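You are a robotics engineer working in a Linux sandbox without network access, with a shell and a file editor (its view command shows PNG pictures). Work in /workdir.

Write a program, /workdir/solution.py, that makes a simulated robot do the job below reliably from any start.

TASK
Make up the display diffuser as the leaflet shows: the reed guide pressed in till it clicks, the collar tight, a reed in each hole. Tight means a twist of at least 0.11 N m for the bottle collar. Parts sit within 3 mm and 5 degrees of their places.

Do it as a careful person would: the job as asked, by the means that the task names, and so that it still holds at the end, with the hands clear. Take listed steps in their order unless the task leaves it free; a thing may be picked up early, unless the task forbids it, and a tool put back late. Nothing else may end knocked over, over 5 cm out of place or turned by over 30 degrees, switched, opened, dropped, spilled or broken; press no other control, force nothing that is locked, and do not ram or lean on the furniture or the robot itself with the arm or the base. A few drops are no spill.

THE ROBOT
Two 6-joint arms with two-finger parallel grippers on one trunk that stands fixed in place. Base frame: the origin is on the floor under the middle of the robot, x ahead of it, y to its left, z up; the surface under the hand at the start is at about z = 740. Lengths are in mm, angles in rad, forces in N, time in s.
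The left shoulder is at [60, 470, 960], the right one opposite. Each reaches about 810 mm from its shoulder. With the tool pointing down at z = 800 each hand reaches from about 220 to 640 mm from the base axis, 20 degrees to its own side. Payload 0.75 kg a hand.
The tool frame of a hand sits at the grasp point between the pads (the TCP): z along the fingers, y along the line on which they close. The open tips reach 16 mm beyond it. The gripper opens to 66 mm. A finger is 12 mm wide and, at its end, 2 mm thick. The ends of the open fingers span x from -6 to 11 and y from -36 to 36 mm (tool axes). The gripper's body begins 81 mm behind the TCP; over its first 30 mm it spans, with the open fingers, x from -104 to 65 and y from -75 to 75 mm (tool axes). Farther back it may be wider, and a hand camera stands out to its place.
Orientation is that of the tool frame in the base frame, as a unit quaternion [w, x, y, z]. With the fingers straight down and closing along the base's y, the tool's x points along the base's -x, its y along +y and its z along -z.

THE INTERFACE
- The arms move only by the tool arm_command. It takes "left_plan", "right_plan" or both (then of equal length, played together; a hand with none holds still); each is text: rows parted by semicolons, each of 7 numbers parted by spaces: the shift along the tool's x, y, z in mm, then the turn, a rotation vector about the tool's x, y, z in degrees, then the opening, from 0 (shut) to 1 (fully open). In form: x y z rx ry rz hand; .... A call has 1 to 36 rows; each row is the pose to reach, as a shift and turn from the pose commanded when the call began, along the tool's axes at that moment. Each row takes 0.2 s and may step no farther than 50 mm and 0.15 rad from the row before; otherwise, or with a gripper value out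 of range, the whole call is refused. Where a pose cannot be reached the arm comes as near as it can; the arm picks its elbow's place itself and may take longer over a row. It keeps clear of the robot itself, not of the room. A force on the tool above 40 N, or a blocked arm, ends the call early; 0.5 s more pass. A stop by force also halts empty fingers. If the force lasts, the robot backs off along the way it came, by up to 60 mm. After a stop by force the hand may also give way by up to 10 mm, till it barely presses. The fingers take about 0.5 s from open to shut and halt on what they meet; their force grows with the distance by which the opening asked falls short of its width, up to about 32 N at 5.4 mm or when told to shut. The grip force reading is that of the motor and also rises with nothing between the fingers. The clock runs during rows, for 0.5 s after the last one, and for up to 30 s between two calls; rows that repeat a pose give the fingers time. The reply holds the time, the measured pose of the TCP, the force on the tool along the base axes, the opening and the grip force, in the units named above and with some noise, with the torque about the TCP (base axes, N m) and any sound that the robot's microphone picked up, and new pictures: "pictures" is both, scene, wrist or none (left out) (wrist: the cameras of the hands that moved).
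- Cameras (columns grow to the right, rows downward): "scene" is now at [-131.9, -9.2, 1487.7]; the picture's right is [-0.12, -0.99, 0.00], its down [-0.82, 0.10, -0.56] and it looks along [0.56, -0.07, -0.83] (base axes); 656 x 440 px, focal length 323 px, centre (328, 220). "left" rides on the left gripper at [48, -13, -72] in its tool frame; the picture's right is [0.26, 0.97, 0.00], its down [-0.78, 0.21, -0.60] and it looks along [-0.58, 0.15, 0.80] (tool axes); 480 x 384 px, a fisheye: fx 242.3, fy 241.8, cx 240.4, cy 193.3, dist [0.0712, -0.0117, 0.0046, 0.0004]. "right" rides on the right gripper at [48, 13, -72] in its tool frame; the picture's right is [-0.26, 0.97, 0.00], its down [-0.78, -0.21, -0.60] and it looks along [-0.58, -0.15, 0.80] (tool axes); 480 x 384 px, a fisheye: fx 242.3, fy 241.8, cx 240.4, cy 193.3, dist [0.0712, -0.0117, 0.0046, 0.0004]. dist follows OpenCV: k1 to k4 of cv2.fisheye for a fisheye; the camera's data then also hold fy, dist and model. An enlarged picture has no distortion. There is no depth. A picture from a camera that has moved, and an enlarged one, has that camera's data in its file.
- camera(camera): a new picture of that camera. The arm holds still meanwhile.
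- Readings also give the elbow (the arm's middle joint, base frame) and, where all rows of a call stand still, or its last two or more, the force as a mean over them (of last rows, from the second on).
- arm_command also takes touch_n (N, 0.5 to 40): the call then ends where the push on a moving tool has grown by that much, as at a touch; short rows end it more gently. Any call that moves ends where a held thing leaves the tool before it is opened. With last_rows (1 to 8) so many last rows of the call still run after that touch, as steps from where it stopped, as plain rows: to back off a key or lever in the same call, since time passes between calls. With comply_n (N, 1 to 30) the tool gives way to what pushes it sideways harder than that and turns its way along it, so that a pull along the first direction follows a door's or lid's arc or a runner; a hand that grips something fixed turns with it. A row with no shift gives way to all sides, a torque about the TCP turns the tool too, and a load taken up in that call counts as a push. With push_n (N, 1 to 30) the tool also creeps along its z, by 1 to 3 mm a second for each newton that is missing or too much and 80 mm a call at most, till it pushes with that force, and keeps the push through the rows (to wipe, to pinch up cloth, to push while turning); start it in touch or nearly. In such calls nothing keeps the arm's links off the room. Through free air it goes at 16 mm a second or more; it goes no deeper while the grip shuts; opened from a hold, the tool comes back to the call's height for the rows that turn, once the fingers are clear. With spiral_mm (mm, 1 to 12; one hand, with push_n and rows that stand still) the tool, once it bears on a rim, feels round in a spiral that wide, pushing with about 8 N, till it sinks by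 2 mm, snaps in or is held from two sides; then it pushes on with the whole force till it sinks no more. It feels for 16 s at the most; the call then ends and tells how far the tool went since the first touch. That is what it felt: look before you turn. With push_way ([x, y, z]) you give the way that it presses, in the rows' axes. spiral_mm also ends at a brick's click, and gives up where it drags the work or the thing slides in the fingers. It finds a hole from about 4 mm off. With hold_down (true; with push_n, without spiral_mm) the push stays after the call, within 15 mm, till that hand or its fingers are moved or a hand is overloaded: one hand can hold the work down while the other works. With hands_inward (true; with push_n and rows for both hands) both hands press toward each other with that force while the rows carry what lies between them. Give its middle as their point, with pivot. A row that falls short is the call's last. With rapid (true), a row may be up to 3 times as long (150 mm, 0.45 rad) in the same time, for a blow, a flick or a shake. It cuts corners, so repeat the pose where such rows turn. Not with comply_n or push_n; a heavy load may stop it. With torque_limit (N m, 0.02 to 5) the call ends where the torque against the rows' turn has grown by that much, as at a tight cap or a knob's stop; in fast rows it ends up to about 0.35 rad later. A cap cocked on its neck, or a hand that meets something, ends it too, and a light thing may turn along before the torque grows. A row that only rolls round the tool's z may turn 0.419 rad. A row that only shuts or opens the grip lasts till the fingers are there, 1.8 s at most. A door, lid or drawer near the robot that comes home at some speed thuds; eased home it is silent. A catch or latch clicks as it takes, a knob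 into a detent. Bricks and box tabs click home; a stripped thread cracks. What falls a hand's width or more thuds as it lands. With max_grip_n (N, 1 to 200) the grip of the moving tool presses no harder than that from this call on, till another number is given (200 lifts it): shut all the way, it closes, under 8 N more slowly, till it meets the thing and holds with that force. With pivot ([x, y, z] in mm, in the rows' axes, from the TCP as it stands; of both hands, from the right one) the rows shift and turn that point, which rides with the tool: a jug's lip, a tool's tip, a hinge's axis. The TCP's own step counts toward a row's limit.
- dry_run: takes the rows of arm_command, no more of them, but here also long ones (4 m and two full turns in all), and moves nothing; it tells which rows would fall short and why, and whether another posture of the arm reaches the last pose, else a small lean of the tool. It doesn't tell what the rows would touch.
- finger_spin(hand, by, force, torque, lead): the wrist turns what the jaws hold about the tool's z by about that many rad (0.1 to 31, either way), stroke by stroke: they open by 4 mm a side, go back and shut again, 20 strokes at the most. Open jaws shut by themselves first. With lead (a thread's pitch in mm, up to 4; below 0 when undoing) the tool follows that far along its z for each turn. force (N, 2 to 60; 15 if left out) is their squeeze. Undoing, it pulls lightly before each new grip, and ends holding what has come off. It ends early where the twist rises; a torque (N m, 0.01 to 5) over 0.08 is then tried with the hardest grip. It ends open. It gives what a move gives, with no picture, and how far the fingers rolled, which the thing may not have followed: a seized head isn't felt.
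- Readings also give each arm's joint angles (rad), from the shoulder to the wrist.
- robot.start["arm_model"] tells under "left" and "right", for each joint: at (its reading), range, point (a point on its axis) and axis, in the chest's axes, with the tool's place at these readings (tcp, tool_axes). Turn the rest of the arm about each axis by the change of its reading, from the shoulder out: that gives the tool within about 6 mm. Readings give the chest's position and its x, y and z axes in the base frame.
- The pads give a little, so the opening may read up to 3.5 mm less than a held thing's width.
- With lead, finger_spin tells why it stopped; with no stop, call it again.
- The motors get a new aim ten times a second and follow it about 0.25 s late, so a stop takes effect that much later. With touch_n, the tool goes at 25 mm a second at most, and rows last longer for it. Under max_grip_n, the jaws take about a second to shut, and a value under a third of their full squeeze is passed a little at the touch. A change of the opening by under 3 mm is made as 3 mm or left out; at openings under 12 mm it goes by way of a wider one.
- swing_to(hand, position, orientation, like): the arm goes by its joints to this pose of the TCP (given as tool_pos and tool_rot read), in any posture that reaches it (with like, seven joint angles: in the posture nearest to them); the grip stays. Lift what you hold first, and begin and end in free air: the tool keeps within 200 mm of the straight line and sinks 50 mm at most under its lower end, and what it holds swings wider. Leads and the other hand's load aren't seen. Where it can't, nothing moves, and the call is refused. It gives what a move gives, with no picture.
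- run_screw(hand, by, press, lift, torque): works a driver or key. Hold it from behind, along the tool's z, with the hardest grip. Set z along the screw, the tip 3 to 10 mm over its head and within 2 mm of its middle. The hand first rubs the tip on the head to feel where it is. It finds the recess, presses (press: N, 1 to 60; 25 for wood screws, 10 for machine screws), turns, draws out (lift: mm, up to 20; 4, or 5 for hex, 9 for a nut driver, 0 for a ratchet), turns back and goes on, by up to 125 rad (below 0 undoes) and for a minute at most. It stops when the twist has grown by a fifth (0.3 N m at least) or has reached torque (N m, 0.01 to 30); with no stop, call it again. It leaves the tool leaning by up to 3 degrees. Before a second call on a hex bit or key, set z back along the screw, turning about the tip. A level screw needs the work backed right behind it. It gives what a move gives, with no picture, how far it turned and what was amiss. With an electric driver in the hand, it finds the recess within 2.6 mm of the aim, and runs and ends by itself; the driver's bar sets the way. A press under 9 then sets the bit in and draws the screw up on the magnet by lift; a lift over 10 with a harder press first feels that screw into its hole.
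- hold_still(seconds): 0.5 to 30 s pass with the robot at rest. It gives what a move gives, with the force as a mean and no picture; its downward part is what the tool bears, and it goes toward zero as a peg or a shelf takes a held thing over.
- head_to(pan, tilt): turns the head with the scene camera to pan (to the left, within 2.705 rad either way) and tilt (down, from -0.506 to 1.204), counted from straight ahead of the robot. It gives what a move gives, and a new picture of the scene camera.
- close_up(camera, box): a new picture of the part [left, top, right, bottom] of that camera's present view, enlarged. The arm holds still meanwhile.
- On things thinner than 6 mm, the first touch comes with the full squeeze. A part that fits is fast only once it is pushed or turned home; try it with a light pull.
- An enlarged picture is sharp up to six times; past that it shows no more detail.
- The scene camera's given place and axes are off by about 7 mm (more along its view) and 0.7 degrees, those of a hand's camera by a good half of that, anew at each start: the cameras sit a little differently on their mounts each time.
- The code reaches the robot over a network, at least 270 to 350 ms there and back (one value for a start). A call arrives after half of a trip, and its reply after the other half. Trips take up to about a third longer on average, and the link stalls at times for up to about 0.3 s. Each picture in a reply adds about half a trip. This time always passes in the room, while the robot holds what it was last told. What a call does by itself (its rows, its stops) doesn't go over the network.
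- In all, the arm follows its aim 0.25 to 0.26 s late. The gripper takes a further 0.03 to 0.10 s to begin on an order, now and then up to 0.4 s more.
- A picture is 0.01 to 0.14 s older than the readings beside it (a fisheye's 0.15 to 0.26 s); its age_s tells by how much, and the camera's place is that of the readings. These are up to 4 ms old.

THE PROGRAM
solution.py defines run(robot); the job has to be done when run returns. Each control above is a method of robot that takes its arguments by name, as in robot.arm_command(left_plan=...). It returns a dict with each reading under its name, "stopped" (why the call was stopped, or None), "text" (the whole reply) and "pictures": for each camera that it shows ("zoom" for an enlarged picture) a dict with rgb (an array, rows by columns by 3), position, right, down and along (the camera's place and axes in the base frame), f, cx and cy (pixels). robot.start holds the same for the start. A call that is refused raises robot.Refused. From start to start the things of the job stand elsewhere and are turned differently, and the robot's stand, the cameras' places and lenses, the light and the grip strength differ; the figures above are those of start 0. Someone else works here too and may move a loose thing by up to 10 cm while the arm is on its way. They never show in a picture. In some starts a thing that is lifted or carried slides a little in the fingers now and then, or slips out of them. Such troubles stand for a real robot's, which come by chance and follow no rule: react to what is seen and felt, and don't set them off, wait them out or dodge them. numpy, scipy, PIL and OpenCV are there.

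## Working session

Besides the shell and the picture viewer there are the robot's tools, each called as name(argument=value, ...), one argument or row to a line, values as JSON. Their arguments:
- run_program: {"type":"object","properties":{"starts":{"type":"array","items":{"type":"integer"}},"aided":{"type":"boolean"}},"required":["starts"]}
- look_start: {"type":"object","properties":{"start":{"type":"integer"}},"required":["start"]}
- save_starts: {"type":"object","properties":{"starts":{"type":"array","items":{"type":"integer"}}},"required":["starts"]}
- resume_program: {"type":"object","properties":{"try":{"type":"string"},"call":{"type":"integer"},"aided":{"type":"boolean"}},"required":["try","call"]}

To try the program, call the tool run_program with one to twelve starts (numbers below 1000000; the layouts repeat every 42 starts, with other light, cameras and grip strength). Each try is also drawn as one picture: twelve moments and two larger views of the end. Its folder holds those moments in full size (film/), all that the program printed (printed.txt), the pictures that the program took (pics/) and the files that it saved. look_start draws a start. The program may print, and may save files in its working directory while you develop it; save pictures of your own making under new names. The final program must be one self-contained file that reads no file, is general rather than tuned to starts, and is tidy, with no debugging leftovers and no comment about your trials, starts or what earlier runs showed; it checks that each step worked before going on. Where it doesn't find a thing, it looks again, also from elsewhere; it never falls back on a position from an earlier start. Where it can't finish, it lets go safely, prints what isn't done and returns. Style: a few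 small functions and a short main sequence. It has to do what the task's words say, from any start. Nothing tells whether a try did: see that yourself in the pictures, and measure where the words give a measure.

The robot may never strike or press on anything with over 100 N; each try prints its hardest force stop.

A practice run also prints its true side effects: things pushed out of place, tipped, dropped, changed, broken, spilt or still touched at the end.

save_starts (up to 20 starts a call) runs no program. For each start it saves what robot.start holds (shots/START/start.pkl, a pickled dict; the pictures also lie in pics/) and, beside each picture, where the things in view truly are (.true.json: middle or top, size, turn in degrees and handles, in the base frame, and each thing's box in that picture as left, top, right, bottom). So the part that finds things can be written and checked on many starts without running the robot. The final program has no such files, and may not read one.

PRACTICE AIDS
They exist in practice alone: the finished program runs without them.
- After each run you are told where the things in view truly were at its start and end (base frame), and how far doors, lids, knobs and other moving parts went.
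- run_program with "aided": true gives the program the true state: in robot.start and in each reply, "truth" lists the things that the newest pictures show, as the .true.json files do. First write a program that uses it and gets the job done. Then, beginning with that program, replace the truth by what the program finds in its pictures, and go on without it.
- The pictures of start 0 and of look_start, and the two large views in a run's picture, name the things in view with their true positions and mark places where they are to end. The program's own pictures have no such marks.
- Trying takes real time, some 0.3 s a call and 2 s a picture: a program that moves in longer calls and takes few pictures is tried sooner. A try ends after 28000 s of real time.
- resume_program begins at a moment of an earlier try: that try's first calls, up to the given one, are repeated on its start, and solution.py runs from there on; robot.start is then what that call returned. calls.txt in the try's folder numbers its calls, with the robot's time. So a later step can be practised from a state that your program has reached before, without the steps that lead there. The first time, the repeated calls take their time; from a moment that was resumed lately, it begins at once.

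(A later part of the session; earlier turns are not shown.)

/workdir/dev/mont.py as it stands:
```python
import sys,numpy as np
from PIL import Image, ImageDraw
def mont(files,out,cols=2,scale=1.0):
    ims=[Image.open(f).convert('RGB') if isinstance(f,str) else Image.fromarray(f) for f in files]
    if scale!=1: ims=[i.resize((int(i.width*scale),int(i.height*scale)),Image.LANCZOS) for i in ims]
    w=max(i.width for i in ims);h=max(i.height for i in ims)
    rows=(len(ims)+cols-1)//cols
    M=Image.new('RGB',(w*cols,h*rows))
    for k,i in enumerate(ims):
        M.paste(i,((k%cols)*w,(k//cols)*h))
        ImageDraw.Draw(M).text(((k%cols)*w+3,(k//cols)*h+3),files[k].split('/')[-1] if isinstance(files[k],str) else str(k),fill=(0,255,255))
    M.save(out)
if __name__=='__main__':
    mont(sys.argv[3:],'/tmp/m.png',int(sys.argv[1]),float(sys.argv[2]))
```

```bash
cd /workdir; cat dev/hook.py; cat dev/mk.sh; cat dev/t71.py; cat dev/x1.py; ls runs | tail -30
```

```text
import pickle, time, io, os, sys, traceback, functools, builtins
np.set_printoptions(precision=2, suppress=True, linewidth=200)
NAMES={'bottle':'diffuser bottle','reed guide':'reed guide','collar':'bottle collar','plinth':'teak plinth'}
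class Recorder:
    def __init__(s, robot):
        s.r=robot; s.start=robot.start; s.Refused=robot.Refused; s.log=[]; s.truth={}; s.t=0; s.n=0; s.reeds=[]; s.note(robot.start); s.depth=0; s.bench=None; s.f=open('trace.txt','w'); s.k=0
    def note(s,r):
        s.t=r.get('time',s.t)
        if r.get('truth'): s.reeds=[o for o in r['truth'] if o['name']=='diffuser reed']
        for o in r.get('truth') or []: s.truth[o['name']]=dict(o,t=s.t)
    def say(s,*a): s.f.write('%4d %6.1f %s%s\n'%(s.n,s.t,' '*s.depth,' '.join(map(str,a)))); s.f.flush()
    def __getattr__(s,name):
        def f(**kw):
            try: r=getattr(s.r,name)(**kw)
            except s.Refused as e: s.n+=1; s.say('REFUSED',name,str(e)[:200]); raise
            s.n+=1; s.log.append((name,kw,dict(r,n=s.n,pictures={k:dict(v,rgb=cv2.imencode('.jpg',v['rgb'],[1,93])[1]) for k,v in (r.get('pictures') or {}).items()}))); s.note(r)
            extra=[l for l in r['text'].split('\n') if l and not l.startswith(('left_','right_','time','chest','head pan','left joints','right joints'))]
            if r['stopped'] or (extra and name in('arm_command','hold_still')): s.say('!!',name,r['stopped'] or '',' | '.join(extra)[:200])
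            return r
        return f
    def mark(s,tag,**kw): s.log.append(('mark',{'tag':tag},dict(kw,n=s.n)))
    def save(s): pickle.dump(s.log,open('log.pkl','wb'))
    def keep(s,name,obj):
        G=globals()
        class P(pickle.Pickler):
            def persistent_id(_,o):
                if o is s: return 'robot'
                if isinstance(o,(type,Shape,Plinth,Leaflet,Mouth)) :
                    for k,v in G.items():
                        if v is o and (not isinstance(o,type) or o.__module__==G['__name__']): return k
            def reducer_override(_,o):
                if not isinstance(o,(type,Shape,Recorder,tuple)) and type(o).__module__==G['__name__'] and hasattr(o,'__dict__') and not callable(o): return (object.__new__,(type(o),),o.__dict__)
                return NotImplemented
        with open('state_%d.pkl'%s.n,'wb') as f: P(f).dump((s.n,s.truth,name,obj))
        s.say('KEPT',name)
    def load(s,path):
        G=globals()
        class U(pickle.Unpickler):
            def persistent_load(_,k): return s if k=='robot' else G[k]
        s.n,s.truth,name,obj=U(open(path,'rb')).load(); return name,obj
REC=None
def shift_():
    t=REC.truth.get('diffuser parts board')
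    return np.r_[REC.bench.board.centre[:2]-t['centre'][:2],0] if t and REC.bench else np.zeros(3)
def brief(o):
    if isinstance(o,Body):
        n=getattr(o.shape,'name','block'); x='%s@%s tilt %.1f'%(n,(o.p-shift_()).round(1),np.degrees(angle(o.axis,UP)))
        return x+(' m%.1f s%.2f n%d'%(o.merit,getattr(o,'support',0),getattr(o,'count',0)) if hasattr(o,'merit') else '')
    if isinstance(o,Arm): return o.name
    if isinstance(o,Pick): return 'pick(%s cost %.1f lean %.0f grip %.1f)'%(o.arm.name,o.cost,np.degrees(lean_of(o.held)),(PAD-o.held.p)@o.held.axis)
    if isinstance(o,Shape): return o.name
    if isinstance(o,np.ndarray): return str(o.round(1)) if o.shape==(3,) else 'z'+str(o[:,2]) if o.shape==(3,3) else str(o) if o.size<7 else ''
    if isinstance(o,(float,np.floating)): return '%.2f'%o
    if isinstance(o,(int,bool,np.bool_,str)): return str(o)
    if isinstance(o,(list,tuple)): return '['+', '.join(filter(None,map(brief,o[:12])))+']'
    return ''
def true_of(name):
    t=REC.truth.get(NAMES.get(name))
    return 'TRUE %s tilt %s yaw %s'%(t['centre'],t['tilt'],t['yaw']) if t and t['t']>REC.t-8 else ''
def traced(fn,name,enter=True):
    @functools.wraps(fn)
    def w(*a,**k):
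        head='%s(%s)'%(name,', '.join(filter(None,map(brief,a))))
        if enter: REC.say(head)
        REC.depth+=1
        try: r=fn(*a,**k)
        except Exception as e: REC.depth-=1; REC.say('xx',name,type(e).__name__,e); raise
        REC.depth-=1
        if not enter: REC.say(head,'->',brief(r))
        elif r is not None: REC.say('=',name,brief(r))
        return r
    return w
def overlay(views,body,tag):
    ims=[]
    for v in views:
        im=v.rgb.copy(); im[v.hidden>0,2]=120
        for u in v.project(body.at(body.shape.edges((v.p-body.p)@body.R)[0])):
            if np.abs(u).max()<3000: cv2.circle(im,tuple(np.int32(u*16)),16,(0,255,0),-1,cv2.LINE_AA,4)
        ims.append(cv2.resize(im,None,fx=384/len(im),fy=384/len(im),interpolation=cv2.INTER_AREA))
    im=np.hstack(ims); cv2.putText(im,'%d %s m%.1f s%.2f'%(REC.n,tag,body.merit,body.support),(5,30),0,.6,(255,255,0),2); REC.k+=1
    cv2.imwrite('f%04d_%03d.jpg'%(REC.n,REC.k),im[...,::-1])
def instrument():
    G=globals()
    for n in 'travel calibrate inspect locate anchored clasp take check_grip let_go put_down fetch lower_into height_on press_home twist best_stroke tighten find_holes find_reeds take_reed sight_reed stand_reed empty_holes recover watch'.split()+EXTRA:
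        if n in G: G[n]=traced(G[n],n)
    for n in ('feel','grip'): setattr(Arm,n,traced(getattr(Arm,n),n,False))
    Bench.guesses=traced(Bench.guesses,'guesses',False); Bench.reeds_in=traced(Bench.reeds_in,'reeds_in',False)
    poise=Arm.poise
    def poise_(arm,p,R,tip=np.zeros(3),*a,**k):
        n=REC.n; r=poise(arm,p,R,tip,*a,**k); REC.say('poise',arm.name,'tries',REC.n-n,'miss',arm.off(p,R,tip),'F',arm.force,'q',arm.q); return r
    Arm.poise=poise_
    feel=Arm.feel
    def feel_(arm,*a,**k):
        p=arm.pose()[0]; r=feel(arm,*a,**k); REC.say(' went',arm.pose()[0]-p,'F',arm.force,'w',arm.width); return r
    Arm.feel=feel_
    bear=Arm.bear
    def bear_(arm,*a,**k):
        r=bear(arm,*a,**k); REC.say('bear',arm.pose()[0]-shift_(),'F',arm.force,arm.heard); return r
    Arm.bear=bear_
    tw=G['twist']
    def tw_(arm,*a):
        k=len(REC.log); r=tw(arm,*a); REC.say('twists',[x[2][arm.name+'_wrist_torque'][2] for x in REC.log[k+2:] if x[0]=='arm_command'],'drag',arm.drag,'F',arm.force); return r
    G['twist']=tw_
    search0=G['search']
    def search_(views,bodies,*a):
        t=time.process_time(); r=search0(views,bodies,*a); who=sys._getframe(1).f_code.co_name
        if who=='search_near': who=sys._getframe(2).f_code.co_name
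        if who=='<genexpr>': who=sys._getframe(3).f_code.co_name
        if who!='resting':
            REC.say('fit',who,len(views),brief(r),'d',(r.p-bodies[0].p).round(1),true_of(r.shape.name),'%.1fs'%(time.process_time()-t)); overlay(views,r,who)
            REC.mark('fit',who=who,name=r.shape.name,p=r.p,R=r.R,p0=bodies[0].p,R0=bodies[0].R,views=[(v.call,v.p,v.R,np.packbits(v.hidden>0)) for v in views],truth=dict(REC.truth),reeds=REC.reeds,shift=shift_())
        return r
    G['search']=search_
    vinit=View.__init__
    def vinit_(v,pic): vinit(v,pic); v.call=REC.n
    View.__init__=vinit_
    binit=Bench.__init__
    def binit_(b,*a): binit(b,*a); REC.bench=b; REC.say('board',b.board.centre,'shift',shift_())
    Bench.__init__=binit_
    pers=G['persevere']
    def pers_(bench,step,*a,**k):
        name=getattr(step,'__name__','step'); REC.keep(name,bench); REC.say('STEP',name); t=REC.t
        r=pers(bench,step,*a,**k); REC.times.append('%s %.0f'%(name.split('_')[-1],REC.t-t)); REC.save()
        if name==STOP_AFTER: raise KeyboardInterrupt
        return r
    G['persevere']=pers_
    def print_(*a): builtins.print('t%.0f'%REC.t,*a); REC.say('PRINT',*a)
    G['print']=print_
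RESUME,STOP_AFTER,EXTRA=None,None,[]
run0=run
def run(robot):
    global REC
    REC=Recorder(robot); REC.times=[]; instrument(); G=globals()
    if RESUME:
        import glob
        for path in glob.glob(RESUME):
            name,bench=REC.load(path)
            if all(np.allclose(a.reply[a.name+'_joint angles'],robot.start[a.name+'_joint angles'],atol=0.004) for a in bench.arms): break
        REC.bench=bench; G['set_up']=lambda robot:bench; build0=G['build']
        def build_(bench,steps):
            del steps[:[s[0].__name__ for s in steps].index(name)+len(bench.standing)]; return build0(bench,steps)
        G['build']=build_
    try: run0(REC)
    except KeyboardInterrupt: pass
    except Exception: builtins.print(''.join(traceback.format_exc().splitlines(True)[-7:])); REC.say(traceback.format_exc())
    finally: REC.save(); builtins.print('t=%.0f calls %d'%(REC.t,REC.n),'; '.join(REC.times))
#!/bin/bash
cd /workdir; f=""; for e in "$@"; do f="$f dev/$e.py"; done
cat src/p*.py dev/hook.py $f > solution.py; python3 -m py_compile solution.py
from lib import *
import re
def ends(run):
    log=loadlog(run); calls={r['n']:r for k,kw,r in log if k!='mark'}; inside=False; last=None
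    for l in open(f'/workdir/runs/{run}/trace.txt'):
        if 'lower_into(' in l and ' xx ' not in l: inside='43.00' in l
        if 'press_home(' in l or 'recover(' in l: inside=False
        if inside and ' poise ' in l: last=(int(l.split()[0]),int(l.split('tries ')[1].split()[0]),l.split('miss')[1].split('F')[0])
        if inside and 'fit search_again' in l: last_fit=l
        if inside and ' went ' in l:
            n=int(l.split()[0]); seq=[]
            for m in range(last[0] if last else n-8,n+1):
                t={o['name']:np.array(o['centre']) for o in calls[m].get('truth') or []}
                if 'reed guide' in t and 'diffuser bottle' in t: seq.append(tuple(int(x) for x in t['reed guide']-t['diffuser bottle']))
            print(run[-11:],n,'tries',last[1],l.split('went')[1].split('F')[0],str(seq[:1]+seq[-3:]).replace(' ',''))
for pat in sys.argv[1:]:
    for d in sorted(glob.glob('/workdir/runs/'+pat)): ends(d.split('/')[-1])

RESUME='/workdir/runs/030_start1/state_419.pkl'
TRIALS=[(0,4,0),(0,-4,0),(0,0,4),(0,0,-4),(0,5,0)]
def rs(): return ' '.join('%s t%d|'%([int(c) for c in o['centre']],o['tilt']) for o in REC.reeds if o['tilt']<45)
def stand_reed(bench, arm, watcher, mouth, hole):
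    beside = mouth.p + [-28, 28 * arm.side, 28]
    travel(bench, arm, *hanging(arm, beside))
    for _ in range(8):
        if sight_reed(bench, arm, watcher, mouth):
            arm.glide(*hanging(arm, mouth.at(hole) + 20 * UP))
            arm.poise(*hanging(arm, mouth.at(hole) + 9 * UP), arm.held.at(REED.foot))
            if arm.feel(-22 * UP):
                break
            arm.glide(*hanging(arm, mouth.at(hole) + 25 * UP))
        arm.glide(*hanging(arm, beside))
    p, R = hanging(arm, mouth.at(hole) - 70 * UP)
    arm.glide(p, R, step=6)
    a=rs(); t=TRIALS.pop(0)
    arm.poise(p+R@np.array(t,float), R, within=1)
    b=rs(); off=arm.off(p,R)@R
    arm.grip(14)
    builtins.print(t,off,'\n ',a,'\n ',b,'\n ',rs())
    back = heading(bearing(-R[:, 2]))
    arm.glide(p + 25 * UP + 10 * back, R)
    arm.glide(p + 50 * UP + 100 * back, R)
029_start5
029_start6
029_start7
029_start9
030_start0
030_start1
030_start11
030_start13
030_start14
030_start16
030_start17
030_start2
030_start3
030_start6
030_start7
030_start8
031_start1
032_start1
033_start43
033_start44
033_start46
033_start47
033_start51
033_start52
033_start53
033_start54
033_start57
033_start58
033_start60
033_start61
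```

```bash
cd /workdir; python3 dev/t71.py '033_*' '030_*' | cut -c1-150; cat dev/calls.py; cat dev/lib.py
```

```text
033_start43 233 tries 1  [  0.34  -0.11 -11.2 ]  [(0,-1,56),(0,-1,45),(0,-1,45),(0,-1,45)]
033_start44 254 tries 10  [ 0.92 -1.38 -5.19]  [(0,1,55),(1,0,50),(1,0,50),(1,-1,50)]
033_start44 272 tries 2  [ 0.15 -0.37 -5.05]  [(0,1,55),(0,1,50),(0,1,50),(0,1,50)]
033_start44 297 tries 5  [-0.02 -0.86 -5.59]  [(2,-1,56),(2,-2,50),(2,-2,50),(1,-2,50)]
033_start44 319 tries 8  [ 0.64 -1.52 -6.66]  [(1,1,56),(2,0,50),(1,0,50),(1,0,50)]
033_start44 330 tries 2  [ 0.86 -0.91 -4.64]  [(0,0,54),(-1,0,51),(-1,-1,50),(-1,-1,50)]
033_start44 351 tries 5  [-0.27 -0.76 -6.73]  [(1,-1,57),(0,-2,52),(1,-2,51),(1,-2,50)]
033_start44 376 tries 9  [ 0.94 -1.59 -5.87]  [(-1,0,56),(-1,0,51),(-1,-1,50),(0,-1,50)]
033_start44 393 tries 6  [ 1.57 -2.   -5.98]  [(0,-1,57),(0,-2,50),(1,-2,50),(2,-2,50)]
033_start44 470 tries 6  [ 0.69 -0.95 -5.28]  [(0,-1,54),(0,-1,49),(1,0,49),(1,-1,49)]
033_start44 489 tries 4  [ 0.98 -1.66 -6.93]  [(0,1,56),(1,0,49),(1,0,49),(1,0,49)]
033_start44 502 tries 3  [ 0.83 -1.02 -7.27]  [(0,-1,57),(0,-1,50),(1,-2,49),(1,-2,49)]
033_start44 516 tries 4  [ 0.72 -0.18 -4.04]  [(1,0,55),(2,1,50),(2,0,50),(2,0,50)]
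033_start44 531 tries 2  [ 0.47 -0.23 -5.92]  [(0,0,55),(0,0,49),(0,0,49),(-1,0,49)]
033_start44 542 tries 2  [ 0.97 -0.75 -4.94]  [(1,-2,56),(2,-2,51),(2,-2,50),(2,-2,50)]
033_start44 560 tries 7  [ 0.78 -1.24 -6.03]  [(1,0,55),(1,0,50),(1,-1,49),(0,0,49)]
033_start44 579 tries 6  [ 1.15 -1.34 -5.66]  [(0,-2,56),(1,-2,51),(1,-2,50),(0,-2,51)]
033_start44 599 tries 3  [ 1.1  -1.18 -5.53]  [(2,-1,56),(2,-2,50),(2,-1,50),(2,-1,50)]
033_start44 672 tries 1  [-0.03 -0.3  -7.29]  [(1,1,57),(0,0,50),(0,0,50),(0,0,50)]
033_start44 695 tries 3  [ 0.87 -1.45 -6.74]  [(-1,1,57),(-1,0,50),(0,0,50),(0,0,50)]
033_start44 710 tries 3  [ 0.09 -0.65 -4.42]  [(0,-1,55),(0,-1,51),(0,-1,50),(1,-1,50)]
033_start44 726 tries 3  [ 0.1  -0.09 -4.71]  [(0,1,54),(0,1,51),(0,1,50),(0,1,50)]
033_start44 747 tries 5  [-0.38  0.16 -5.2 ]  [(0,-1,55),(-1,0,50),(-1,-1,50),(-1,-1,50)]
033_start44 762 tries 2  [ 2.27 -0.94 -2.59]  [(2,0,54),(2,0,51),(3,0,51),(3,-1,51)]
033_start44 776 tries 2  [ 0.56 -0.87 -6.25]  [(0,1,56),(-1,1,51),(-1,1,51),(-1,1,50)]
033_start44 796 tries 5  [ 0.02  0.14 -6.51]  [(1,0,56),(0,0,50),(0,0,50),(0,0,50)]
033_start44 816 tries 6  [ 0.5  -1.   -5.05]  [(1,1,55),(1,0,50),(1,0,50),(1,0,50)]
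033_start44 887 tries 2  [ 0.61 -0.79 -6.42]  [(0,0,56),(-1,0,50),(-1,-1,49),(0,-1,50)]
033_start44 904 tries 2  [ 0.11 -0.64 -6.31]  [(0,1,56),(0,0,50),(0,0,50),(0,1,50)]
033_start44 925 tries 6  [ 0.09 -0.56 -6.73]  [(0,-2,57),(0,-2,50),(0,-2,50),(0,-2,50)]
033_start44 941 tries 6  [ 0.66 -1.08 -5.57]  [(1,1,57),(1,1,51),(2,0,51),(2,0,51)]
033_start44 951 tries 1  [ 0.12 -0.73 -5.26]  [(-1,0,55),(-1,0,50),(-1,0,50),(0,0,50)]
033_start44 973 tries 2  [ 0.8  -1.62 -6.19]  [(1,-1,57),(1,-1,50),(1,-2,50),(1,-2,50)]
033_start44 996 tries 4  [ 0.08 -0.5  -6.57]  [(1,1,56),(1,1,50),(1,1,50),(1,0,50)]
033_start44 1010 tries 4  [ 0.35 -0.32 -5.33]  [(0,0,55),(0,0,50),(0,0,50),(0,-1,50)]
033_start44 1033 tries 3  [ 1.67 -2.63 -5.99]  [(2,0,56),(3,-2,50),(3,-3,50),(3,-3,50)]
033_start44 1111 tries 7  [ 0.02 -0.7  -7.01]  [(0,0,57),(1,-1,50),(1,-1,50),(1,-1,50)]
033_start44 1129 tries 1  [-0.   -0.34 -6.3 ]  [(-1,0,56),(-2,0,51),(-1,0,50),(-1,0,50)]
033_start44 1154 tries 4  [ 0.67 -1.74 -6.11]  [(1,-2,57),(1,-2,50),(1,-2,51),(2,-3,51)]
033_start44 1175 tries 5  [ 0.68 -1.02 -4.73]  [(1,1,55),(1,1,52),(1,1,50),(1,0,50)]
033_start44 1194 tries 6  [ 0.41 -1.63 -7.26]  [(-1,0,58),(-1,-1,50),(-1,-1,50),(-1,-2,50)]
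033_start44 1214 tries 6  [-0.16 -0.02 -4.72]  [(1,-1,55),(1,0,52),(1,-1,51),(1,-1,50)]
033_start44 1233 tries 5  [ 1.11 -1.48 -5.95]  [(0,1,56),(0,0,51),(0,0,50),(1,-1,50)]
033_start44 1252 tries 4  [ 0.42 -1.16 -6.68]  [(0,-2,57),(0,-2,51),(1,-3,51),(1,-2,51)]
033_start44 1268 tries 7  [ 0.32 -0.66 -4.75]  [(1,1,55),(1,0,50),(1,0,50),(1,0,50)]
033_start44 1343 tries 3  [ 0.47 -0.42 -6.78]  [(1,0,57),(0,0,50),(1,0,50),(1,-1,50)]
033_start44 1359 tries 5  [ 0.9  -1.06 -6.65]  [(0,0,57),(-1,0,50),(0,0,50),(0,0,50)]
033_start44 1371 tries 4  [-0.03 -0.71 -3.24]  [(1,0,54),(0,0,50),(0,0,50),(1,-1,50)]
033_start44 1387 tries 6  [ 0.37 -1.19 -7.74]  [(1,0,58),(0,1,50),(0,0,50),(0,0,50)]
033_start44 1407 tries 4  [ 0.43 -1.36 -6.38]  [(-1,0,57),(-1,0,50),(-1,-1,50),(-1,-1,50)]
033_start44 1429 tries 6  [-0.39 -0.07 -3.32]  [(1,0,54),(0,1,50),(0,0,50),(1,0,50)]
033_start44 1440 tries 3  [ 0.52 -1.05 -3.46]  [(-1,1,54),(0,0,51),(0,0,50),(0,0,50)]
033_start44 1452 tries 3  [-0.01 -0.43 -3.62]  [(0,-2,55),(-1,-1,53),(-1,-2,53),(0,-2,52)]
033_start44 1468 tries 5  [-0.02 -0.53 -6.13]  [(1,0,56),(0,1,51),(1,0,50),(1,0,50)]
033_start46 231 tries 3  [ 0.31 -0.6  -6.12]  [(2,0,57),(1,0,50),(1,-1,51),(1,-1,51)]
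033_start46 243 tries 1  [-0.09  0.09 -4.71]  [(0,0,55),(-1,1,50),(-1,0,50),(0,0,50)]
033_start46 258 tries 4  [ 0.1  -0.7  -6.12]  [(2,-2,57),(1,-2,52),(1,-2,50),(2,-3,51)]
033_start46 268 tries 2  [ 0.44 -0.55 -4.63]  [(2,0,56),(1,0,51),(2,0,50),(2,-1,51)]
033_start46 285 tries 2  [ 0.19 -0.94 -6.04]  [(1,-2,56),(1,-2,50),(1,-2,50),(1,-2,50)]
033_start46 300 tries 3  [ 0.89 -1.26 -4.96]  [(2,-2,55),(2,-2,51),(3,-2,50),(3,-3,50)]
033_start46 312 tries 3  [-0.19 -0.41 -4.53]  [(1,0,55),(0,0,50),(0,1,50),(1,1,50)]
033_start46 324 tries 3  [ 0.03 -0.75 -5.13]  [(1,-2,55),(1,-2,50),(1,-2,50),(1,-2,50)]
033_start46 337 tries 3  [ 2.04 -1.66 -4.73]  [(2,-1,56),(3,-2,51),(2,-1,51),(3,-1,51)]
033_start46 408 tries 4  [ 1.27 -1.54 -5.46]  [(1,0,56),(1,-1,50),(1,-1,50),(2,-1,50)]
033_start46 424 tries 4  [ 0.31 -1.27 -6.58]  [(1,2,55),(1,0,50),(1,0,49),(0,0,49)]
033_start46 447 tries 4  [ 1.2  -0.78 -6.81]  [(1,-2,57),(1,-1,50),(1,-1,50),(1,-2,50)]
033_start46 467 tries 4  [ 0.87 -1.46 -5.35]  [(2,1,56),(2,0,50),(2,0,50),(3,0,50)]
033_start46 488 tries 4  [ 1.86 -2.4  -4.57]  [(0,1,55),(1,-1,50),(1,-1,50),(2,-2,50)]
033_start46 506 tries 8  [ 1.66 -0.9  -5.21]  [(1,-1,56),(3,-1,51),(3,-2,50),(3,-2,50)]
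033_start46 531 tries 9  [ 1.58 -2.58 -2.79]  [(2,1,53),(3,-1,50),(3,-1,50),(3,-2,50)]
033_start46 545 tries 4  [ 1.62 -2.42 -2.75]  [(0,-1,54),(1,-2,51),(1,-3,51),(2,-2,51)]
033_start46 563 tries 3  [ 1.3  -0.78 -4.21]  [(2,0,54),(3,-1,50),(3,-1,50),(4,-1,50)]
033_start46 641 tries 1  [ 0.66 -0.99 -4.57]  [(1,-1,55),(1,-1,51),(2,-1,50),(2,-1,50)]
033_start46 655 tries 5  [ 1.54 -0.95 -3.9 ]  [(1,0,55),(2,0,51),(2,0,51),(2,-1,50)]
033_start46 671 tries 2  [ 0.97 -1.88 -3.37]  [(0,-2,54),(1,-3,50),(1,-3,50),(2,-4,50)]
033_start46 697 tries 9  [ 0.64 -1.2  -5.07]  [(3,0,56),(3,-1,51),(3,-1,50),(3,-1,51)]
033_start46 710 tries 2  [ 0.55 -0.97 -4.45]  [(1,0,54),(1,-1,50),(1,0,50),(0,0,50)]
033_start46 726 tries 5  [ 1.55 -2.32 -5.96]  [(2,-2,57),(3,-3,51),(3,-3,51),(3,-3,51)]
033_start46 740 tries 5  [ 1.81 -0.45 -3.69]  [(1,1,55),(2,1,51),(2,1,51),(2,1,51)]
033_start46 760 tries 5  [ 0.17 -0.63 -5.43]  [(0,-1,55),(0,-1,50),(0,-1,50),(0,-1,50)]
033_start46 840 tries 2  [ 0.63 -1.03 -5.64]  [(1,1,56),(1,0,51),(2,0,51),(2,0,51)]
033_start46 858 tries 6  [ 1.09 -1.81 -6.97]  [(0,0,58),(1,-1,50),(1,-1,50),(1,-1,51)]
033_start46 875 tries 5  [ 0.71 -0.47 -6.31]  [(0,-1,53),(1,-1,48),(1,-1,47),(1,0,47)]
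033_start46 895 tries 4  [ 1.28 -0.49 -5.6 ]  [(1,2,56),(2,3,51),(2,2,51),(3,2,51)]
033_start46 916 tries 4  [ 0.97 -0.93 -8.15]  [(0,-1,55),(0,0,48),(1,0,47),(1,0,47)]
033_start47 273 tries 8  [ 0.48 -0.1  -8.13]  [(0,0,57),(0,0,49),(0,0,49),(0,0,49)]
033_start47 290 tries 1  [ 0.77 -0.01 -7.09]  [(-1,0,56),(-1,0,50),(-1,0,49),(-1,0,49)]
033_start51 315 tries 10  [ 1.55  1.6  -5.56]  [(3,1,56),(2,1,50),(3,2,50),(3,1,50)]
033_start51 333 tries 6  [ 0.18 -0.8  -3.48]  [(1,-1,54),(0,-2,51),(0,-2,50),(1,-2,51)]
033_start51 369 tries 7  [ 1.32  0.44 -4.88]  [(3,1,55),(3,1,51),(3,2,50),(4,1,51)]
033_start51 382 tries 2  [ 0.42 -0.68 -9.16]  [(1,0,56),(0,0,46),(0,0,46),(1,0,46)]
033_start52 376 tries 4  [ 0.88  0.24 -8.81]  [(0,-1,54),(0,-1,45),(0,-1,45),(0,-1,45)]
033_start53 246 tries 2  [  1.01   0.86 -10.72]  [(0,-1,56),(0,0,46),(1,0,46),(1,0,46)]
033_start54 325 tries 10  [ 0.13 -0.08 -4.17]  [(1,0,55),(2,0,53),(2,0,51),(1,0,50)]
033_start54 346 tries 6  [-0.08  0.45 -4.85]  [(-2,0,55),(-3,0,51),(-2,0,51),(-2,1,51)]
033_start54 365 tries 5  [ 0.13 -0.23 -9.47]  [(0,0,55),(0,-1,46),(0,-1,46),(0,0,46)]
033_start57 241 tries 2  [ 0.68 -1.27 -8.73]  [(0,0,55),(0,-1,46),(0,-1,46),(0,0,46)]
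033_start58 230 tries 3  [  1.08  -1.02 -10.1 ]  [(0,-1,55),(1,-1,45),(0,0,45),(0,0,45)]
033_start60 275 tries 2  [  0.73   0.66 -11.52]  [(0,0,56),(0,1,45),(0,1,45),(0,1,44)]
033_start61 246 tries 6  [ 0.38  0.5  -8.82]  [(0,0,57),(0,0,48),(0,0,48),(0,0,48)]
030_start0 225 tries 2  [-0.29  0.03 -9.78]  [(0,0,57),(0,0,47),(0,0,47),(0,0,47)]
030_start1 231 tries 7  [  1.11  -1.81 -11.81]  [(0,1,57),(0,0,45),(1,-1,45),(0,-1,45)]
030_start11 246 tries 8  [ 0.5   0.46 -9.36]  [(-1,0,55),(0,1,46),(0,0,46),(0,0,46)]
030_start13 297 tries 5  [ 1.88  1.5  -6.73]  [(0,-1,56),(2,0,50),(1,0,50),(1,1,49)]
030_start13 315 tries 3  [  0.82   0.62 -11.21]  [(0,0,55),(1,0,45),(0,0,45),(0,0,45)]
030_start14 343 tries 4  [ 1.43 -1.32 -5.72]  [(1,0,56),(2,-1,50),(1,-1,50),(2,-1,50)]
030_start14 365 tries 7  [ 0.61 -0.92 -8.48]  [(0,1,56),(-1,0,47),(0,0,47),(0,0,47)]
030_start16 286 tries 5  [ 0.81 -0.5  -9.85]  [(0,-1,55),(0,-1,45),(0,-1,45),(0,0,45)]
030_start17 247 tries 1  [ 0.22 -0.4  -9.93]  [(0,1,54),(0,0,45),(0,0,45),(0,0,45)]
030_start2 254 tries 3  [ 0.48 -0.46 -8.92]  [(0,0,56),(0,-1,47),(1,0,47),(0,-1,47)]
030_start3 256 tries 2  [  0.35   0.19 -10.81]  [(0,0,56),(0,0,45),(0,0,45),(0,0,45)]
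030_start6 249 tries 7  [ 0.37 -1.25 -9.82]  [(1,0,55),(0,-1,45),(0,-1,45),(0,-1,45)]
030_start7 234 tries 3  [ 1.03  1.18 -4.12]  [(1,1,54),(1,1,50),(2,1,50),(1,1,50)]
030_start7 253 tries 4  [ 0.48  0.84 -8.68]  [(1,-1,54),(0,0,45),(0,0,45),(0,0,45)]
030_start8 359 tries 1  [ 1.19  1.45 -9.53]  [(-1,0,55),(0,1,45),(0,1,45),(0,1,45)]
from lib import *
log=loadlog(sys.argv[1]); t0,t1=float(sys.argv[2]),float(sys.argv[3]); h=sys.argv[4] if len(sys.argv)>4 else 'left'
for n,kw,r in log:
    if n=='mark': continue
    if t0<=r.get('time',-1)<=t1:
        extra=[l for l in r['text'].split('\n') if l and not l.startswith(('left_','right_','time','chest','head pan','left joints','right joints'))]
        print(r['n'],r['time'],n[:7],r[h+'_tool_pos'],np.delete(r[h+'_joint angles'],2).tolist(),'F',r[h+'_contact_force'],'T',r[h+'_wrist_torque'],'w',r[h+'_gripper_width'],r['stopped'] or '',extra if n[0]!='c' and extra else '')
import glob,pickle,json,time,sys,os
sys.path.insert(0,'/workdir/dev')
for _f in sorted(glob.glob('/workdir/src/p*.py')): exec(compile(open(_f).read(),_f,'exec'))
from PIL import Image
from mont import mont
np.set_printoptions(precision=2, suppress=True, linewidth=200)
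def loadlog(n): return pickle.load(open(f'/workdir/runs/{n}/log.pkl','rb'))
def shot(n): return pickle.load(open(f'/workdir/shots/{n}/start.pkl','rb'))
def truth(n):
    T={}
    for f in glob.glob(f'/workdir/shots/{n}/pics/*.true.json'):
        for o in json.load(open(f))['things']: T[o['name']]=o
    return T
def draw(view,P,z=2,col=(0,255,0),im=None,r=14):
    if im is None: im=cv2.resize(view.rgb,None,fx=z,fy=z,interpolation=cv2.INTER_CUBIC)
    for u in view.project(np.asarray(P,float).reshape(-1,3)):
        if np.abs(u).max()<5000: cv2.circle(im,tuple(np.int32(((u+.5)*z-.5)*16)),r,col,-1,cv2.LINE_AA,4)
    return im
COL=[(200,0,0),(0,140,0),(0,0,220),(200,120,0),(150,0,150),(0,150,150),(0,0,0)]
def plot(series,title='',w=500,h=300,lines=False):
    im=np.full((h,w,3),255,np.uint8); S=[(np.asarray(x,float),np.asarray(y,float)) for x,y in series if len(x)]
    X=np.concatenate([s[0] for s in S]); Y=np.concatenate([s[1] for s in S]); x0,x1,y0,y1=X.min(),X.max()+1e-9,Y.min(),Y.max()+1e-9
    f=lambda x,y:np.int32(np.column_stack([45+(x-x0)/(x1-x0)*(w-55),h-20-(y-y0)/(y1-y0)*(h-40)]))
    for t in np.linspace(0,1,5):
        u=f(np.array([x0+t*(x1-x0)]),np.array([y0+t*(y1-y0)]))[0]; cv2.line(im,(45,u[1]),(w,u[1]),(225,)*3); cv2.line(im,(u[0],20),(u[0],h-20),(225,)*3)
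        cv2.putText(im,'%.3g'%(y0+t*(y1-y0)),(0,u[1]+4),0,.38,(0,0,0)); cv2.putText(im,'%.4g'%(x0+t*(x1-x0)),(u[0]-25,h-5),0,.38,(0,0,0))
    for k,(x,y) in enumerate(S):
        P=f(x,y)
        if lines: cv2.polylines(im,[P],False,COL[k%7],1,cv2.LINE_AA)
        else:
            for u in P: cv2.circle(im,tuple(u),2,COL[k%7],-1)
    cv2.putText(im,title,(60,14),0,.45,(0,0,0)); return im
def views_of(run):
    log=loadlog(run); out=[]; T=None; B=None
    for n,kw,r in log:
        if n=='mark' and kw['tag']=='view':
            v=View(list(log[r['index']][2]['pictures'].values())[0]).placed(r['p'],r['R']); v.kind=r['kind']; v.cam=r['cam']; v.solids=r['solids']; out.append(v)
        if n=='mark' and kw['tag']=='truth': T=r['truth']
        if n=='mark' and kw['tag']=='board': B=r
    b=Board(B['centre'][:2],np.arctan2(B['R'][1,0],B['R'][0,0])); shift=np.r_[b.centre[:2]-T['diffuser parts board']['centre'][:2],0]
    return out,T,b,shift
def state(run,n=None):
    G=globals()
    class U(pickle.Unpickler):
        def persistent_load(_,k): return None if k=='robot' else G[k]
    fs=sorted(glob.glob(f'/workdir/runs/{run}/state_*.pkl'),key=lambda f:int(f.split('_')[-1][:-4]))
    if n is not None: fs=[f for f in fs if int(f.split('_')[-1][:-4])<=n]
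    return U(open(fs[-1],'rb')).load()[3]
def view_of(log,n):
    r=next(r for k,kw,r in log if k!='mark' and r['n']==n); pic=list(r['pictures'].values())[0]
    return View(dict(pic,rgb=cv2.imdecode(pic['rgb'],1)))
def fit_views(log,m):
    out=[]
    for n,p,R,hid in m['views']:
        v=view_of(log,n).placed(p,R); v.hidden=np.unpackbits(hid)[:v.hidden.size].reshape(v.hidden.shape); out.append(v)
    return out
def fits(log,who=None): return [r for k,kw,r in log if k=='mark' and kw['tag']=='fit' and who in(None,r['who'])]
```

```bash
cd /workdir; awk '$1>=196 && $1<=300' runs/033_start44/trace.txt | cut -c1-230
```

```text
 196  422.3   fit misplacement 1 plinth@[489.9  20.1 756. ] tilt 0.0 m3.6 s0.90 n96 d [-0.4  0.1 -0. ] TRUE [490.0, 20.0, 761.0] tilt 0 yaw -90.0 0.1s
 196  422.3   fit misplacement 1 plinth@[490.2  20.1 756.4] tilt 0.0 m3.3 s0.99 n104 d [0.2 0.1 0.4] TRUE [490.0, 20.0, 761.0] tilt 0 yaw -90.0 0.1s
 196  422.3   fit misplacement 1 plinth@[489.9  20.1 756. ] tilt 0.0 m3.3 s0.99 n104 d [ 0. -0.  0.] TRUE [490.0, 20.0, 761.0] tilt 0 yaw -90.0 0.1s
 196  422.3  = anchored []
 196  422.3  fit search_again 2 bottle@[490.9  19.5 797.8] tilt 0.4 m5.8 s0.72 n309 d [ 1.  -0.6 -1.2] TRUE [490.0, 19.0, 798.0] tilt 0 yaw 48.0 0.6s
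 196  422.3  fit search_again 2 bottle@[491.   19.5 797.8] tilt 0.4 m5.8 s0.71 n309 d [ 1.  -0.6 -1.2] TRUE [490.0, 19.0, 798.0] tilt 0 yaw 48.0 0.4s
 196  422.3  fit search_again 2 bottle@[491.   19.5 797.8] tilt 0.4 m5.7 s0.71 n309 d [0. 0. 0.] TRUE [490.0, 19.0, 798.0] tilt 0 yaw 48.0 0.3s
 196  422.3 = height_on 41.82
 196  422.3 KEPT seat_guide
 196  422.3 STEP seat_guide
 196  422.3 locate(reed guide)
 196  422.3 = locate reed guide@[411.2 182.9 757.3] tilt 0.4 m4.6 s1.00 n66
 196  422.3 fetch(reed guide, [501.   17.5 842.5], 0.45)
 196  422.3  locate(reed guide)
 196  422.3  = locate reed guide@[411.2 182.9 757.3] tilt 0.4 m4.6 s1.00 n66
 196  422.3  take(pick(left cost 1.4 lean 20 grip 3.5), reed guide@[411.2 182.9 757.3] tilt 0.4 m4.6 s1.00 n66)
 197  426.6   grip(left, 45.00) -> 
 197  426.6   travel(left, [413.2 168.9 804.5], z[ 0.19  0.28 -0.94])
 202  436.6   fit take 1 reed guide@[411.1 182.1 756.4] tilt 0.3 m5.1 s0.94 n80 d [-0.2 -0.8 -0.9] TRUE [413.0, 182.0, 756.0] tilt 0 yaw -132.0 0.2s
 202  436.6   clasp(left, reed guide@[411.1 182.1 756.4] tilt 0.3 m5.1 s0.94 n80, reed guide@[-7.8  2.  14.3] tilt 160.0, z[ 0.18  0.28 -0.94])
 205  441.9    poise left tries 1 miss [0.25 0.26 0.6 ] F [ 0.7 -0.6  1.3] q [-0.86  0.68  1.58  0.41  0.98 -2.07]
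 209  446.5    feel(left, [ 1.1  1.7 -5.6]) -> True
 209  446.5     went [-0.02  1.39 -6.94] F [-1.   0.8  1.7] w 44.6
 210  448.0    grip(left, 0) -> 
 212  451.0  check_grip(left)
 214  452.3   fit search_again 1 reed guide@[402.1 172.3 792.8] tilt 0.4 m2.8 s0.85 n55 d [-0.9  0.7 -0.2] TRUE [404.0, 172.0, 793.0] tilt 0 yaw -132.0 0.3s
 214  452.3   fit search_again 1 reed guide@[402.1 172.3 792.8] tilt 0.4 m2.7 s0.89 n55 d [-0.9  0.7 -0.2] TRUE [404.0, 172.0, 793.0] tilt 0 yaw -132.0 0.2s
 214  452.3   fit search_again 1 reed guide@[402.1 172.4 792.8] tilt 0.4 m2.8 s0.87 n55 d [ 0.  0. -0.] TRUE [404.0, 172.0, 793.0] tilt 0 yaw -132.0 0.2s
 214  452.3  = check_grip True
 214  452.3 = fetch left
 214  452.3 lower_into(left, bottle@[491.   19.5 799. ] tilt 0.0, 43.00, 6, 2)
 214  452.3  travel(left, [497.8  18.7 879. ], z[ 0.3  -0.16 -0.94])
 217  463.7  anchored(left, left, bottle@[491.   19.5 799. ] tilt 0.0, [500.6  17.1 832.4], 91.31, [])
 220  465.7   fit misplacement 1 bottle@[490.   19.4 799. ] tilt 0.1 m4.2 s0.75 n187 d [-0.9 -0.2 -0. ] TRUE [490.0, 19.0, 798.0] tilt 0 yaw 48.0 0.1s
 220  465.7   fit misplacement 1 plinth@[490.1  20.4 755.7] tilt 0.0 m2.4 s0.96 n94 d [ 1.1  0.4 -0.3] TRUE [490.0, 20.0, 761.0] tilt 0 yaw -90.0 0.1s
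 220  465.7   fit misplacement 1 bottle@[489.2  19.4 799. ] tilt 0.0 m3.4 s0.75 n169 d [-0.8  0.  -0. ] TRUE [490.0, 19.0, 798.0] tilt 0 yaw 48.0 0.1s
 220  465.7  = anchored []
 220  465.7  fit search_again 2 reed guide@[490.5  17.3 866.2] tilt 0.6 m2.7 s0.83 n76 d [ 0.  -0.1 -0.1] TRUE [491.0, 17.0, 866.0] tilt 0 yaw 142.0 0.4s
 220  465.7  fit search_again 2 reed guide@[490.5  17.3 866.3] tilt 1.0 m2.7 s0.84 n76 d [ 0.  -0.1 -0. ] TRUE [491.0, 17.0, 866.0] tilt 0 yaw 142.0 0.3s
 220  465.7  fit search_again 2 reed guide@[490.5  17.3 866.3] tilt 0.7 m2.7 s0.84 n76 d [-0.   0.   0.1] TRUE [491.0, 17.0, 866.0] tilt 0 yaw 142.0 0.3s
 229  487.2  poise left tries 9 miss [-0.39  0.89 -0.81] F [ 0.7 -2.1  1. ] q [-0.86  0.8   1.01  0.15  0.95 -0.39]
 229  487.2  anchored(left, left, bottle@[490.   19.4 799. ] tilt 0.0, [499.8  17.8 826.3], 91.31, [])
 232  489.1   fit misplacement 1 bottle@[490.1  19.4 799. ] tilt 0.0 m3.3 s0.72 n166 d [ 0.   0.1 -0. ] TRUE [490.0, 19.0, 798.0] tilt 0 yaw 48.0 0.1s
 232  489.1   fit misplacement 1 plinth@[489.6  19.8 756. ] tilt 0.0 m2.4 s0.95 n94 d [ 0.6 -0.2  0. ] TRUE [490.0, 20.0, 761.0] tilt 0 yaw -90.0 0.1s
 232  489.1   fit misplacement 1 bottle@[489.3  19.5 799. ] tilt 0.0 m2.6 s0.73 n151 d [-0.8  0.1 -0. ] TRUE [490.0, 19.0, 798.0] tilt 0 yaw 48.0 0.1s
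 232  489.1  = anchored []
 232  489.1  fit search_again 2 reed guide@[486.6  19.6 850. ] tilt 38.2 m2.9 s0.67 n69 d [-3.1 -0.9 -3.3] TRUE [490.0, 21.0, 853.0] tilt 1 yaw 143.0 0.4s
 232  489.1  fit search_again 2 reed guide@[489.2  21.2 854. ] tilt 1.1 m2.6 s0.64 n76 d [-0.4  0.7  0.7] TRUE [490.0, 21.0, 853.0] tilt 1 yaw 143.0 0.3s
 232  489.1  fit search_again 2 reed guide@[486.7  19.5 849.9] tilt 39.0 m2.9 s0.67 n66 d [ 0.1 -0.1 -0.1] TRUE [490.0, 21.0, 853.0] tilt 1 yaw 143.0 0.3s
 233  493.4  poise left tries 1 miss [-0.25  0.22  0.19] F [ 1.3 -1.1  2.6] q [-0.86  0.81  0.99  0.13  0.97 -0.37]
 233  493.4  anchored(left, left, bottle@[490.1  19.4 799. ] tilt 0.0, [499.9  17.5 826.8], 91.31, [])
 236  495.3   fit misplacement 1 bottle@[490.1  19.4 799. ] tilt 0.0 m3.6 s0.73 n169 d [ 0. -0. -0.] TRUE [490.0, 19.0, 798.0] tilt 0 yaw 48.0 0.1s
 236  495.3   fit misplacement 1 plinth@[490.  20. 756.] tilt 0.0 m2.5 s0.98 n96 d [ 0.9 -0.  -0. ] TRUE [490.0, 20.0, 761.0] tilt 0 yaw -90.0 0.1s
 236  495.3   fit misplacement 1 bottle@[489.3  19.6 799. ] tilt 0.0 m2.7 s0.70 n153 d [-0.8  0.2 -0. ] TRUE [490.0, 19.0, 798.0] tilt 0 yaw 48.0 0.1s
 236  495.3  = anchored []
 236  495.3  fit search_again 2 reed guide@[489.4  20.4 847. ] tilt 42.5 m2.5 s0.56 n77 d [-0.1  0.8 -7.2] TRUE [490.0, 19.0, 853.0] tilt 1 yaw 143.0 0.5s
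 236  495.3  fit search_again 2 reed guide@[489.6  19.2 853.7] tilt 1.4 m2.8 s0.57 n77 d [ 0.2 -0.5 -0.5] TRUE [490.0, 19.0, 853.0] tilt 1 yaw 143.0 0.3s
 236  495.3  fit search_again 2 reed guide@[489.3  20.4 847.1] tilt 42.3 m2.7 s0.55 n76 d [-0.1  0.   0.1] TRUE [490.0, 19.0, 853.0] tilt 1 yaw 143.0 0.3s
 246  518.9  poise left tries 10 miss [ 0.14  0.33 -0.91] F [-3.4  4.2  0.4] q [-0.86  0.82  0.99  0.15  0.97 -0.39]
 254  527.9  feel(left, [ -0.  -0. -17.]) -> False
 254  527.9   went [ 0.92 -1.38 -5.19] F [-0.7 -0.3  7.4] w 28.3
 260  541.0  poise left tries 6 miss [ 0.01 -0.63  1.08] F [ 1.8 -0.7  1.3] q [-0.86  0.81  1.    0.15  0.97 -0.39]
 260  541.0  anchored(left, left, bottle@[490.1  19.4 799. ] tilt 0.0, [499.7  17.5 827.3], 91.31, [])
 263  542.9   fit misplacement 1 bottle@[490.2  19.2 799. ] tilt 0.0 m3.2 s0.73 n166 d [ 0.1 -0.2 -0. ] TRUE [490.0, 19.0, 798.0] tilt 0 yaw 48.0 0.1s
 263  542.9   fit misplacement 1 plinth@[490.1  19.6 756. ] tilt 0.0 m2.5 s0.96 n94 d [ 0.9 -0.1 -0. ] TRUE [490.0, 20.0, 761.0] tilt 0 yaw -90.0 0.1s
 263  542.9   fit misplacement 1 bottle@[489.3  19.2 799. ] tilt 0.0 m2.8 s0.71 n154 d [-0.9  0.1 -0. ] TRUE [490.0, 19.0, 798.0] tilt 0 yaw 48.0 0.1s
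 263  542.9  = anchored []
 263  542.9  fit search_again 2 reed guide@[486.   20.5 847. ] tilt 27.6 m3.0 s0.49 n102 d [-3.1  0.5 -7.8] TRUE [489.0, 20.0, 854.0] tilt 0 yaw 143.0 0.4s
 263  542.9  fit search_again 2 reed guide@[488.8  20.3 855.2] tilt 0.5 m2.7 s0.59 n75 d [-0.3  0.3  0.4] TRUE [489.0, 20.0, 854.0] tilt 0 yaw 143.0 0.3s
 263  542.9  fit search_again 2 reed guide@[485.6  20.5 847.5] tilt 28.2 m2.9 s0.47 n103 d [-0.5  0.   0.4] TRUE [489.0, 20.0, 854.0] tilt 0 yaw 143.0 0.3s
 265  549.0  poise left tries 2 miss [ 0.05  0.49 -0.81] F [ 1.7 -0.8  1.6] q [-0.86  0.81  1.01  0.14  0.95 -0.39]
 272  556.7  feel(left, [ -0.  -0. -17.]) -> False
 272  556.7   went [ 0.15 -0.37 -5.05] F [-3.3  3.7  5.2] w 28.3
 282  578.6  poise left tries 10 miss [-0.26  0.71 -1.59] F [-5.4  6.4 -0.1] q [-0.86  0.82  0.97  0.15  0.98 -0.39]
 282  578.6  anchored(left, left, bottle@[490.2  19.2 799. ] tilt 0.0, [500.1  16.9 826. ], 91.31, [])
 285  580.4   fit misplacement 1 bottle@[490.3  19.  799. ] tilt 0.0 m3.2 s0.73 n155 d [ 0.1 -0.1 -0. ] TRUE [490.0, 19.0, 798.0] tilt 0 yaw 49.0 0.1s
 285  580.4   fit misplacement 1 plinth@[490.4  19.7 755.9] tilt 0.0 m2.5 s0.98 n93 d [ 1.1  0.1 -0.1] TRUE [490.0, 20.0, 761.0] tilt 0 yaw -90.0 0.1s
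 285  580.4   fit misplacement 1 bottle@[489.5  19.1 799. ] tilt 0.0 m2.9 s0.68 n152 d [-0.9  0.1 -0. ] TRUE [490.0, 19.0, 798.0] tilt 0 yaw 49.0 0.1s
 285  580.4  = anchored []
 285  580.4  fit search_again 2 reed guide@[489.6  21.2 845.8] tilt 39.3 m2.6 s0.45 n91 d [-0.4  2.9 -7.3] TRUE [491.0, 18.0, 852.0] tilt 0 yaw 144.0 0.4s
 285  580.4  fit search_again 2 reed guide@[489.9  18.3 853.1] tilt 0.7 m2.9 s0.89 n75 d [-0.1 -0.   0.1] TRUE [491.0, 18.0, 852.0] tilt 0 yaw 144.0 0.3s
 285  580.4  fit search_again 2 reed guide@[489.4  21.2 846.2] tilt 39.1 m2.3 s0.53 n83 d [-0.1 -0.   0.4] TRUE [491.0, 18.0, 852.0] tilt 0 yaw 144.0 0.3s
 290  593.0  poise left tries 5 miss [0.41 0.37 0.26] F [ 2.4 -2.3  1.1] q [-0.86  0.82  0.98  0.14  0.97 -0.39]
 297  600.6  feel(left, [ -0.  -0. -17.]) -> False
 297  600.6   went [-0.02 -0.86 -5.59] F [-2.4  2.8  6.2] w 28.3
```

```bash
cd /workdir; for r in runs/033_* runs/030_*; do echo $r $(awk '/STEP seat_guide/{f=1} /STEP screw/{f=0} f && /take\(/{print}' $r/trace.txt | sed 's/.*pick(/(/; s/).*/)/' | tr '\n' ' '); done
```

```text
runs/033_start43 (left cost 0.8 lean -5 grip 3.5)
runs/033_start44 (left cost 1.4 lean 20 grip 3.5) (left cost 1.3 lean 20 grip 3.5) (left cost 1.3 lean 20 grip 3.5) (left cost 1.4 lean 20 grip 3.5) (left cost 1.3 lean 20 grip 3.5) (left cost 1.3 lean 20 grip 3.5)
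runs/033_start46 (left cost 1.8 lean 20 grip 3.5) (left cost 1.2 lean 20 grip 3.5) (left cost 1.2 lean 20 grip 3.5) (left cost 1.2 lean 20 grip 3.5)
runs/033_start47 (right cost 1.4 lean 20 grip 3.5)
runs/033_start51 (right cost 3.4 lean -135 grip -2.0) (right cost 1.5 lean -40 grip 3.5) (right cost 0.4 lean 0 grip 3.5)
runs/033_start52 (right cost 1.1 lean 85 grip 3.5) (right cost 0.9 lean 50 grip 3.5) (right cost 0.4 lean 0 grip 3.5)
runs/033_start53 (right cost 1.7 lean 15 grip 3.5)
runs/033_start54 (left cost 0.8 lean 5 grip 3.5) (right cost 0.5 lean 0 grip 3.5) (right cost 1.1 lean 15 grip 3.5)
runs/033_start57 (left cost 0.8 lean 0 grip 3.5)
runs/033_start58 (left cost 0.6 lean 0 grip 3.5)
runs/033_start60 (right cost 1.0 lean 20 grip 3.5)
runs/033_start61 (right cost 3.0 lean 25 grip 3.5)
runs/030_start0 (left cost 0.6 lean 0 grip 3.5)
runs/030_start1 (left cost 0.7 lean -5 grip 3.5)
runs/030_start11 (right cost 1.6 lean 15 grip 3.5)
runs/030_start13 (left cost 13.8 lean -30 grip 7.0) (right cost 0.5 lean 0 grip 3.5)
runs/030_start14 (right cost 4.8 lean -120 grip 3.5) (left cost 1.8 lean -45 grip 3.5) (left cost 0.8 lean 10 grip 3.5)
runs/030_start16 (left cost 0.6 lean 0 grip 3.5) (left cost 0.7 lean 0 grip 3.5)
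runs/030_start17 (right cost 0.7 lean 0 grip 3.5)
runs/030_start2 (left cost 1.3 lean 20 grip 3.5) (left cost 1.4 lean 20 grip 3.5)
runs/030_start3 (left cost 0.7 lean 0 grip 3.5)
runs/030_start6 (left cost 3.2 lean 0 grip 3.5)
runs/030_start7 (right cost 0.9 lean 0 grip 3.5)
runs/030_start8 (right cost 2.7 lean 140 grip -2.0) (right cost 1.6 lean -40 grip 3.5) (right cost 0.5 lean 0 grip 3.5)
```

```bash
cd /workdir; ls runs/033_start44 | grep -E '^f0(263|285|214)'; ls runs/033_start44/pics | sed -n 1,200p | tr '\n' ' ' | cut -c1-1500; python3 dev/mont.py 2 1 runs/033_start44/f0263_* 
```

```text
f0214_035.jpg
f0214_036.jpg
f0214_037.jpg
f0263_056.jpg
f0263_057.jpg
f0263_058.jpg
f0263_059.jpg
f0263_060.jpg
f0263_061.jpg
f0285_062.jpg
f0285_063.jpg
f0285_064.jpg
f0285_065.jpg
f0285_066.jpg
f0285_067.jpg
000_left.json 000_left.png 000_right.json 000_right.png 000_scene.json 000_scene.png 003_scene.json 003_scene.png 004_zoom.json 004_zoom.png 005_zoom.json 005_zoom.png 006_zoom.json 006_zoom.png 013_left.json 013_left.png 020_left.json 020_left.png 028_left.json 028_left.png 036_left.json 036_left.png 043_left.json 043_left.png 051_left.json 051_left.png 057_left.json 057_left.png 064_left.json 064_left.png 076_right.json 076_right.png 082_right.json 082_right.png 090_right.json 090_right.png 096_right.json 096_right.png 1007_zoom.json 1007_zoom.png 1009_zoom.json 1009_zoom.png 1025_zoom.json 1025_zoom.png 1027_zoom.json 1027_zoom.png 102_right.json 102_right.png 1047_zoom.json 1047_zoom.png 1049_zoom.json 1049_zoom.png 1066_zoom.json 1066_zoom.png 1068_zoom.json 1068_zoom.png 1085_zoom.json 1085_zoom.png 1087_zoom.json 1087_zoom.png 108_right.json 108_right.png 1103_zoom.json 1103_zoom.png 1123_zoom.json 1123_zoom.png 1130_zoom.json 1130_zoom.png 1136_zoom.json 1136_zoom.png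 1148_zoom.json 1148_zoom.png 114_right.json 114_right.png 1152_zoom.json 1152_zoom.png 1154_zoom.json 1154_zoom.png 1161_zoom.json 1161_zoom.png 1163_zoom.json 1163_zoom.png 1187_zoom.json 1187_zoom.png 1189_zoom.json 1189_zoom.png 1207_zoom.json 1207_zoom.png 1209_zoom.json 1209_zoom.png 120_right.json 120_right.png 1229_zoom.json 1229_zoom.png 1231_zoom.json 1231_zoom.png 1246_zoom.json 1246_zoom.png 1248_zoom.json 1248_zoom.png 1269_zoom.json 1269_zoom.png 126_right.json 126_right.png 1271_zoom.json 1
```

View /workdir/runs/033_start44/f0263_060.jpg

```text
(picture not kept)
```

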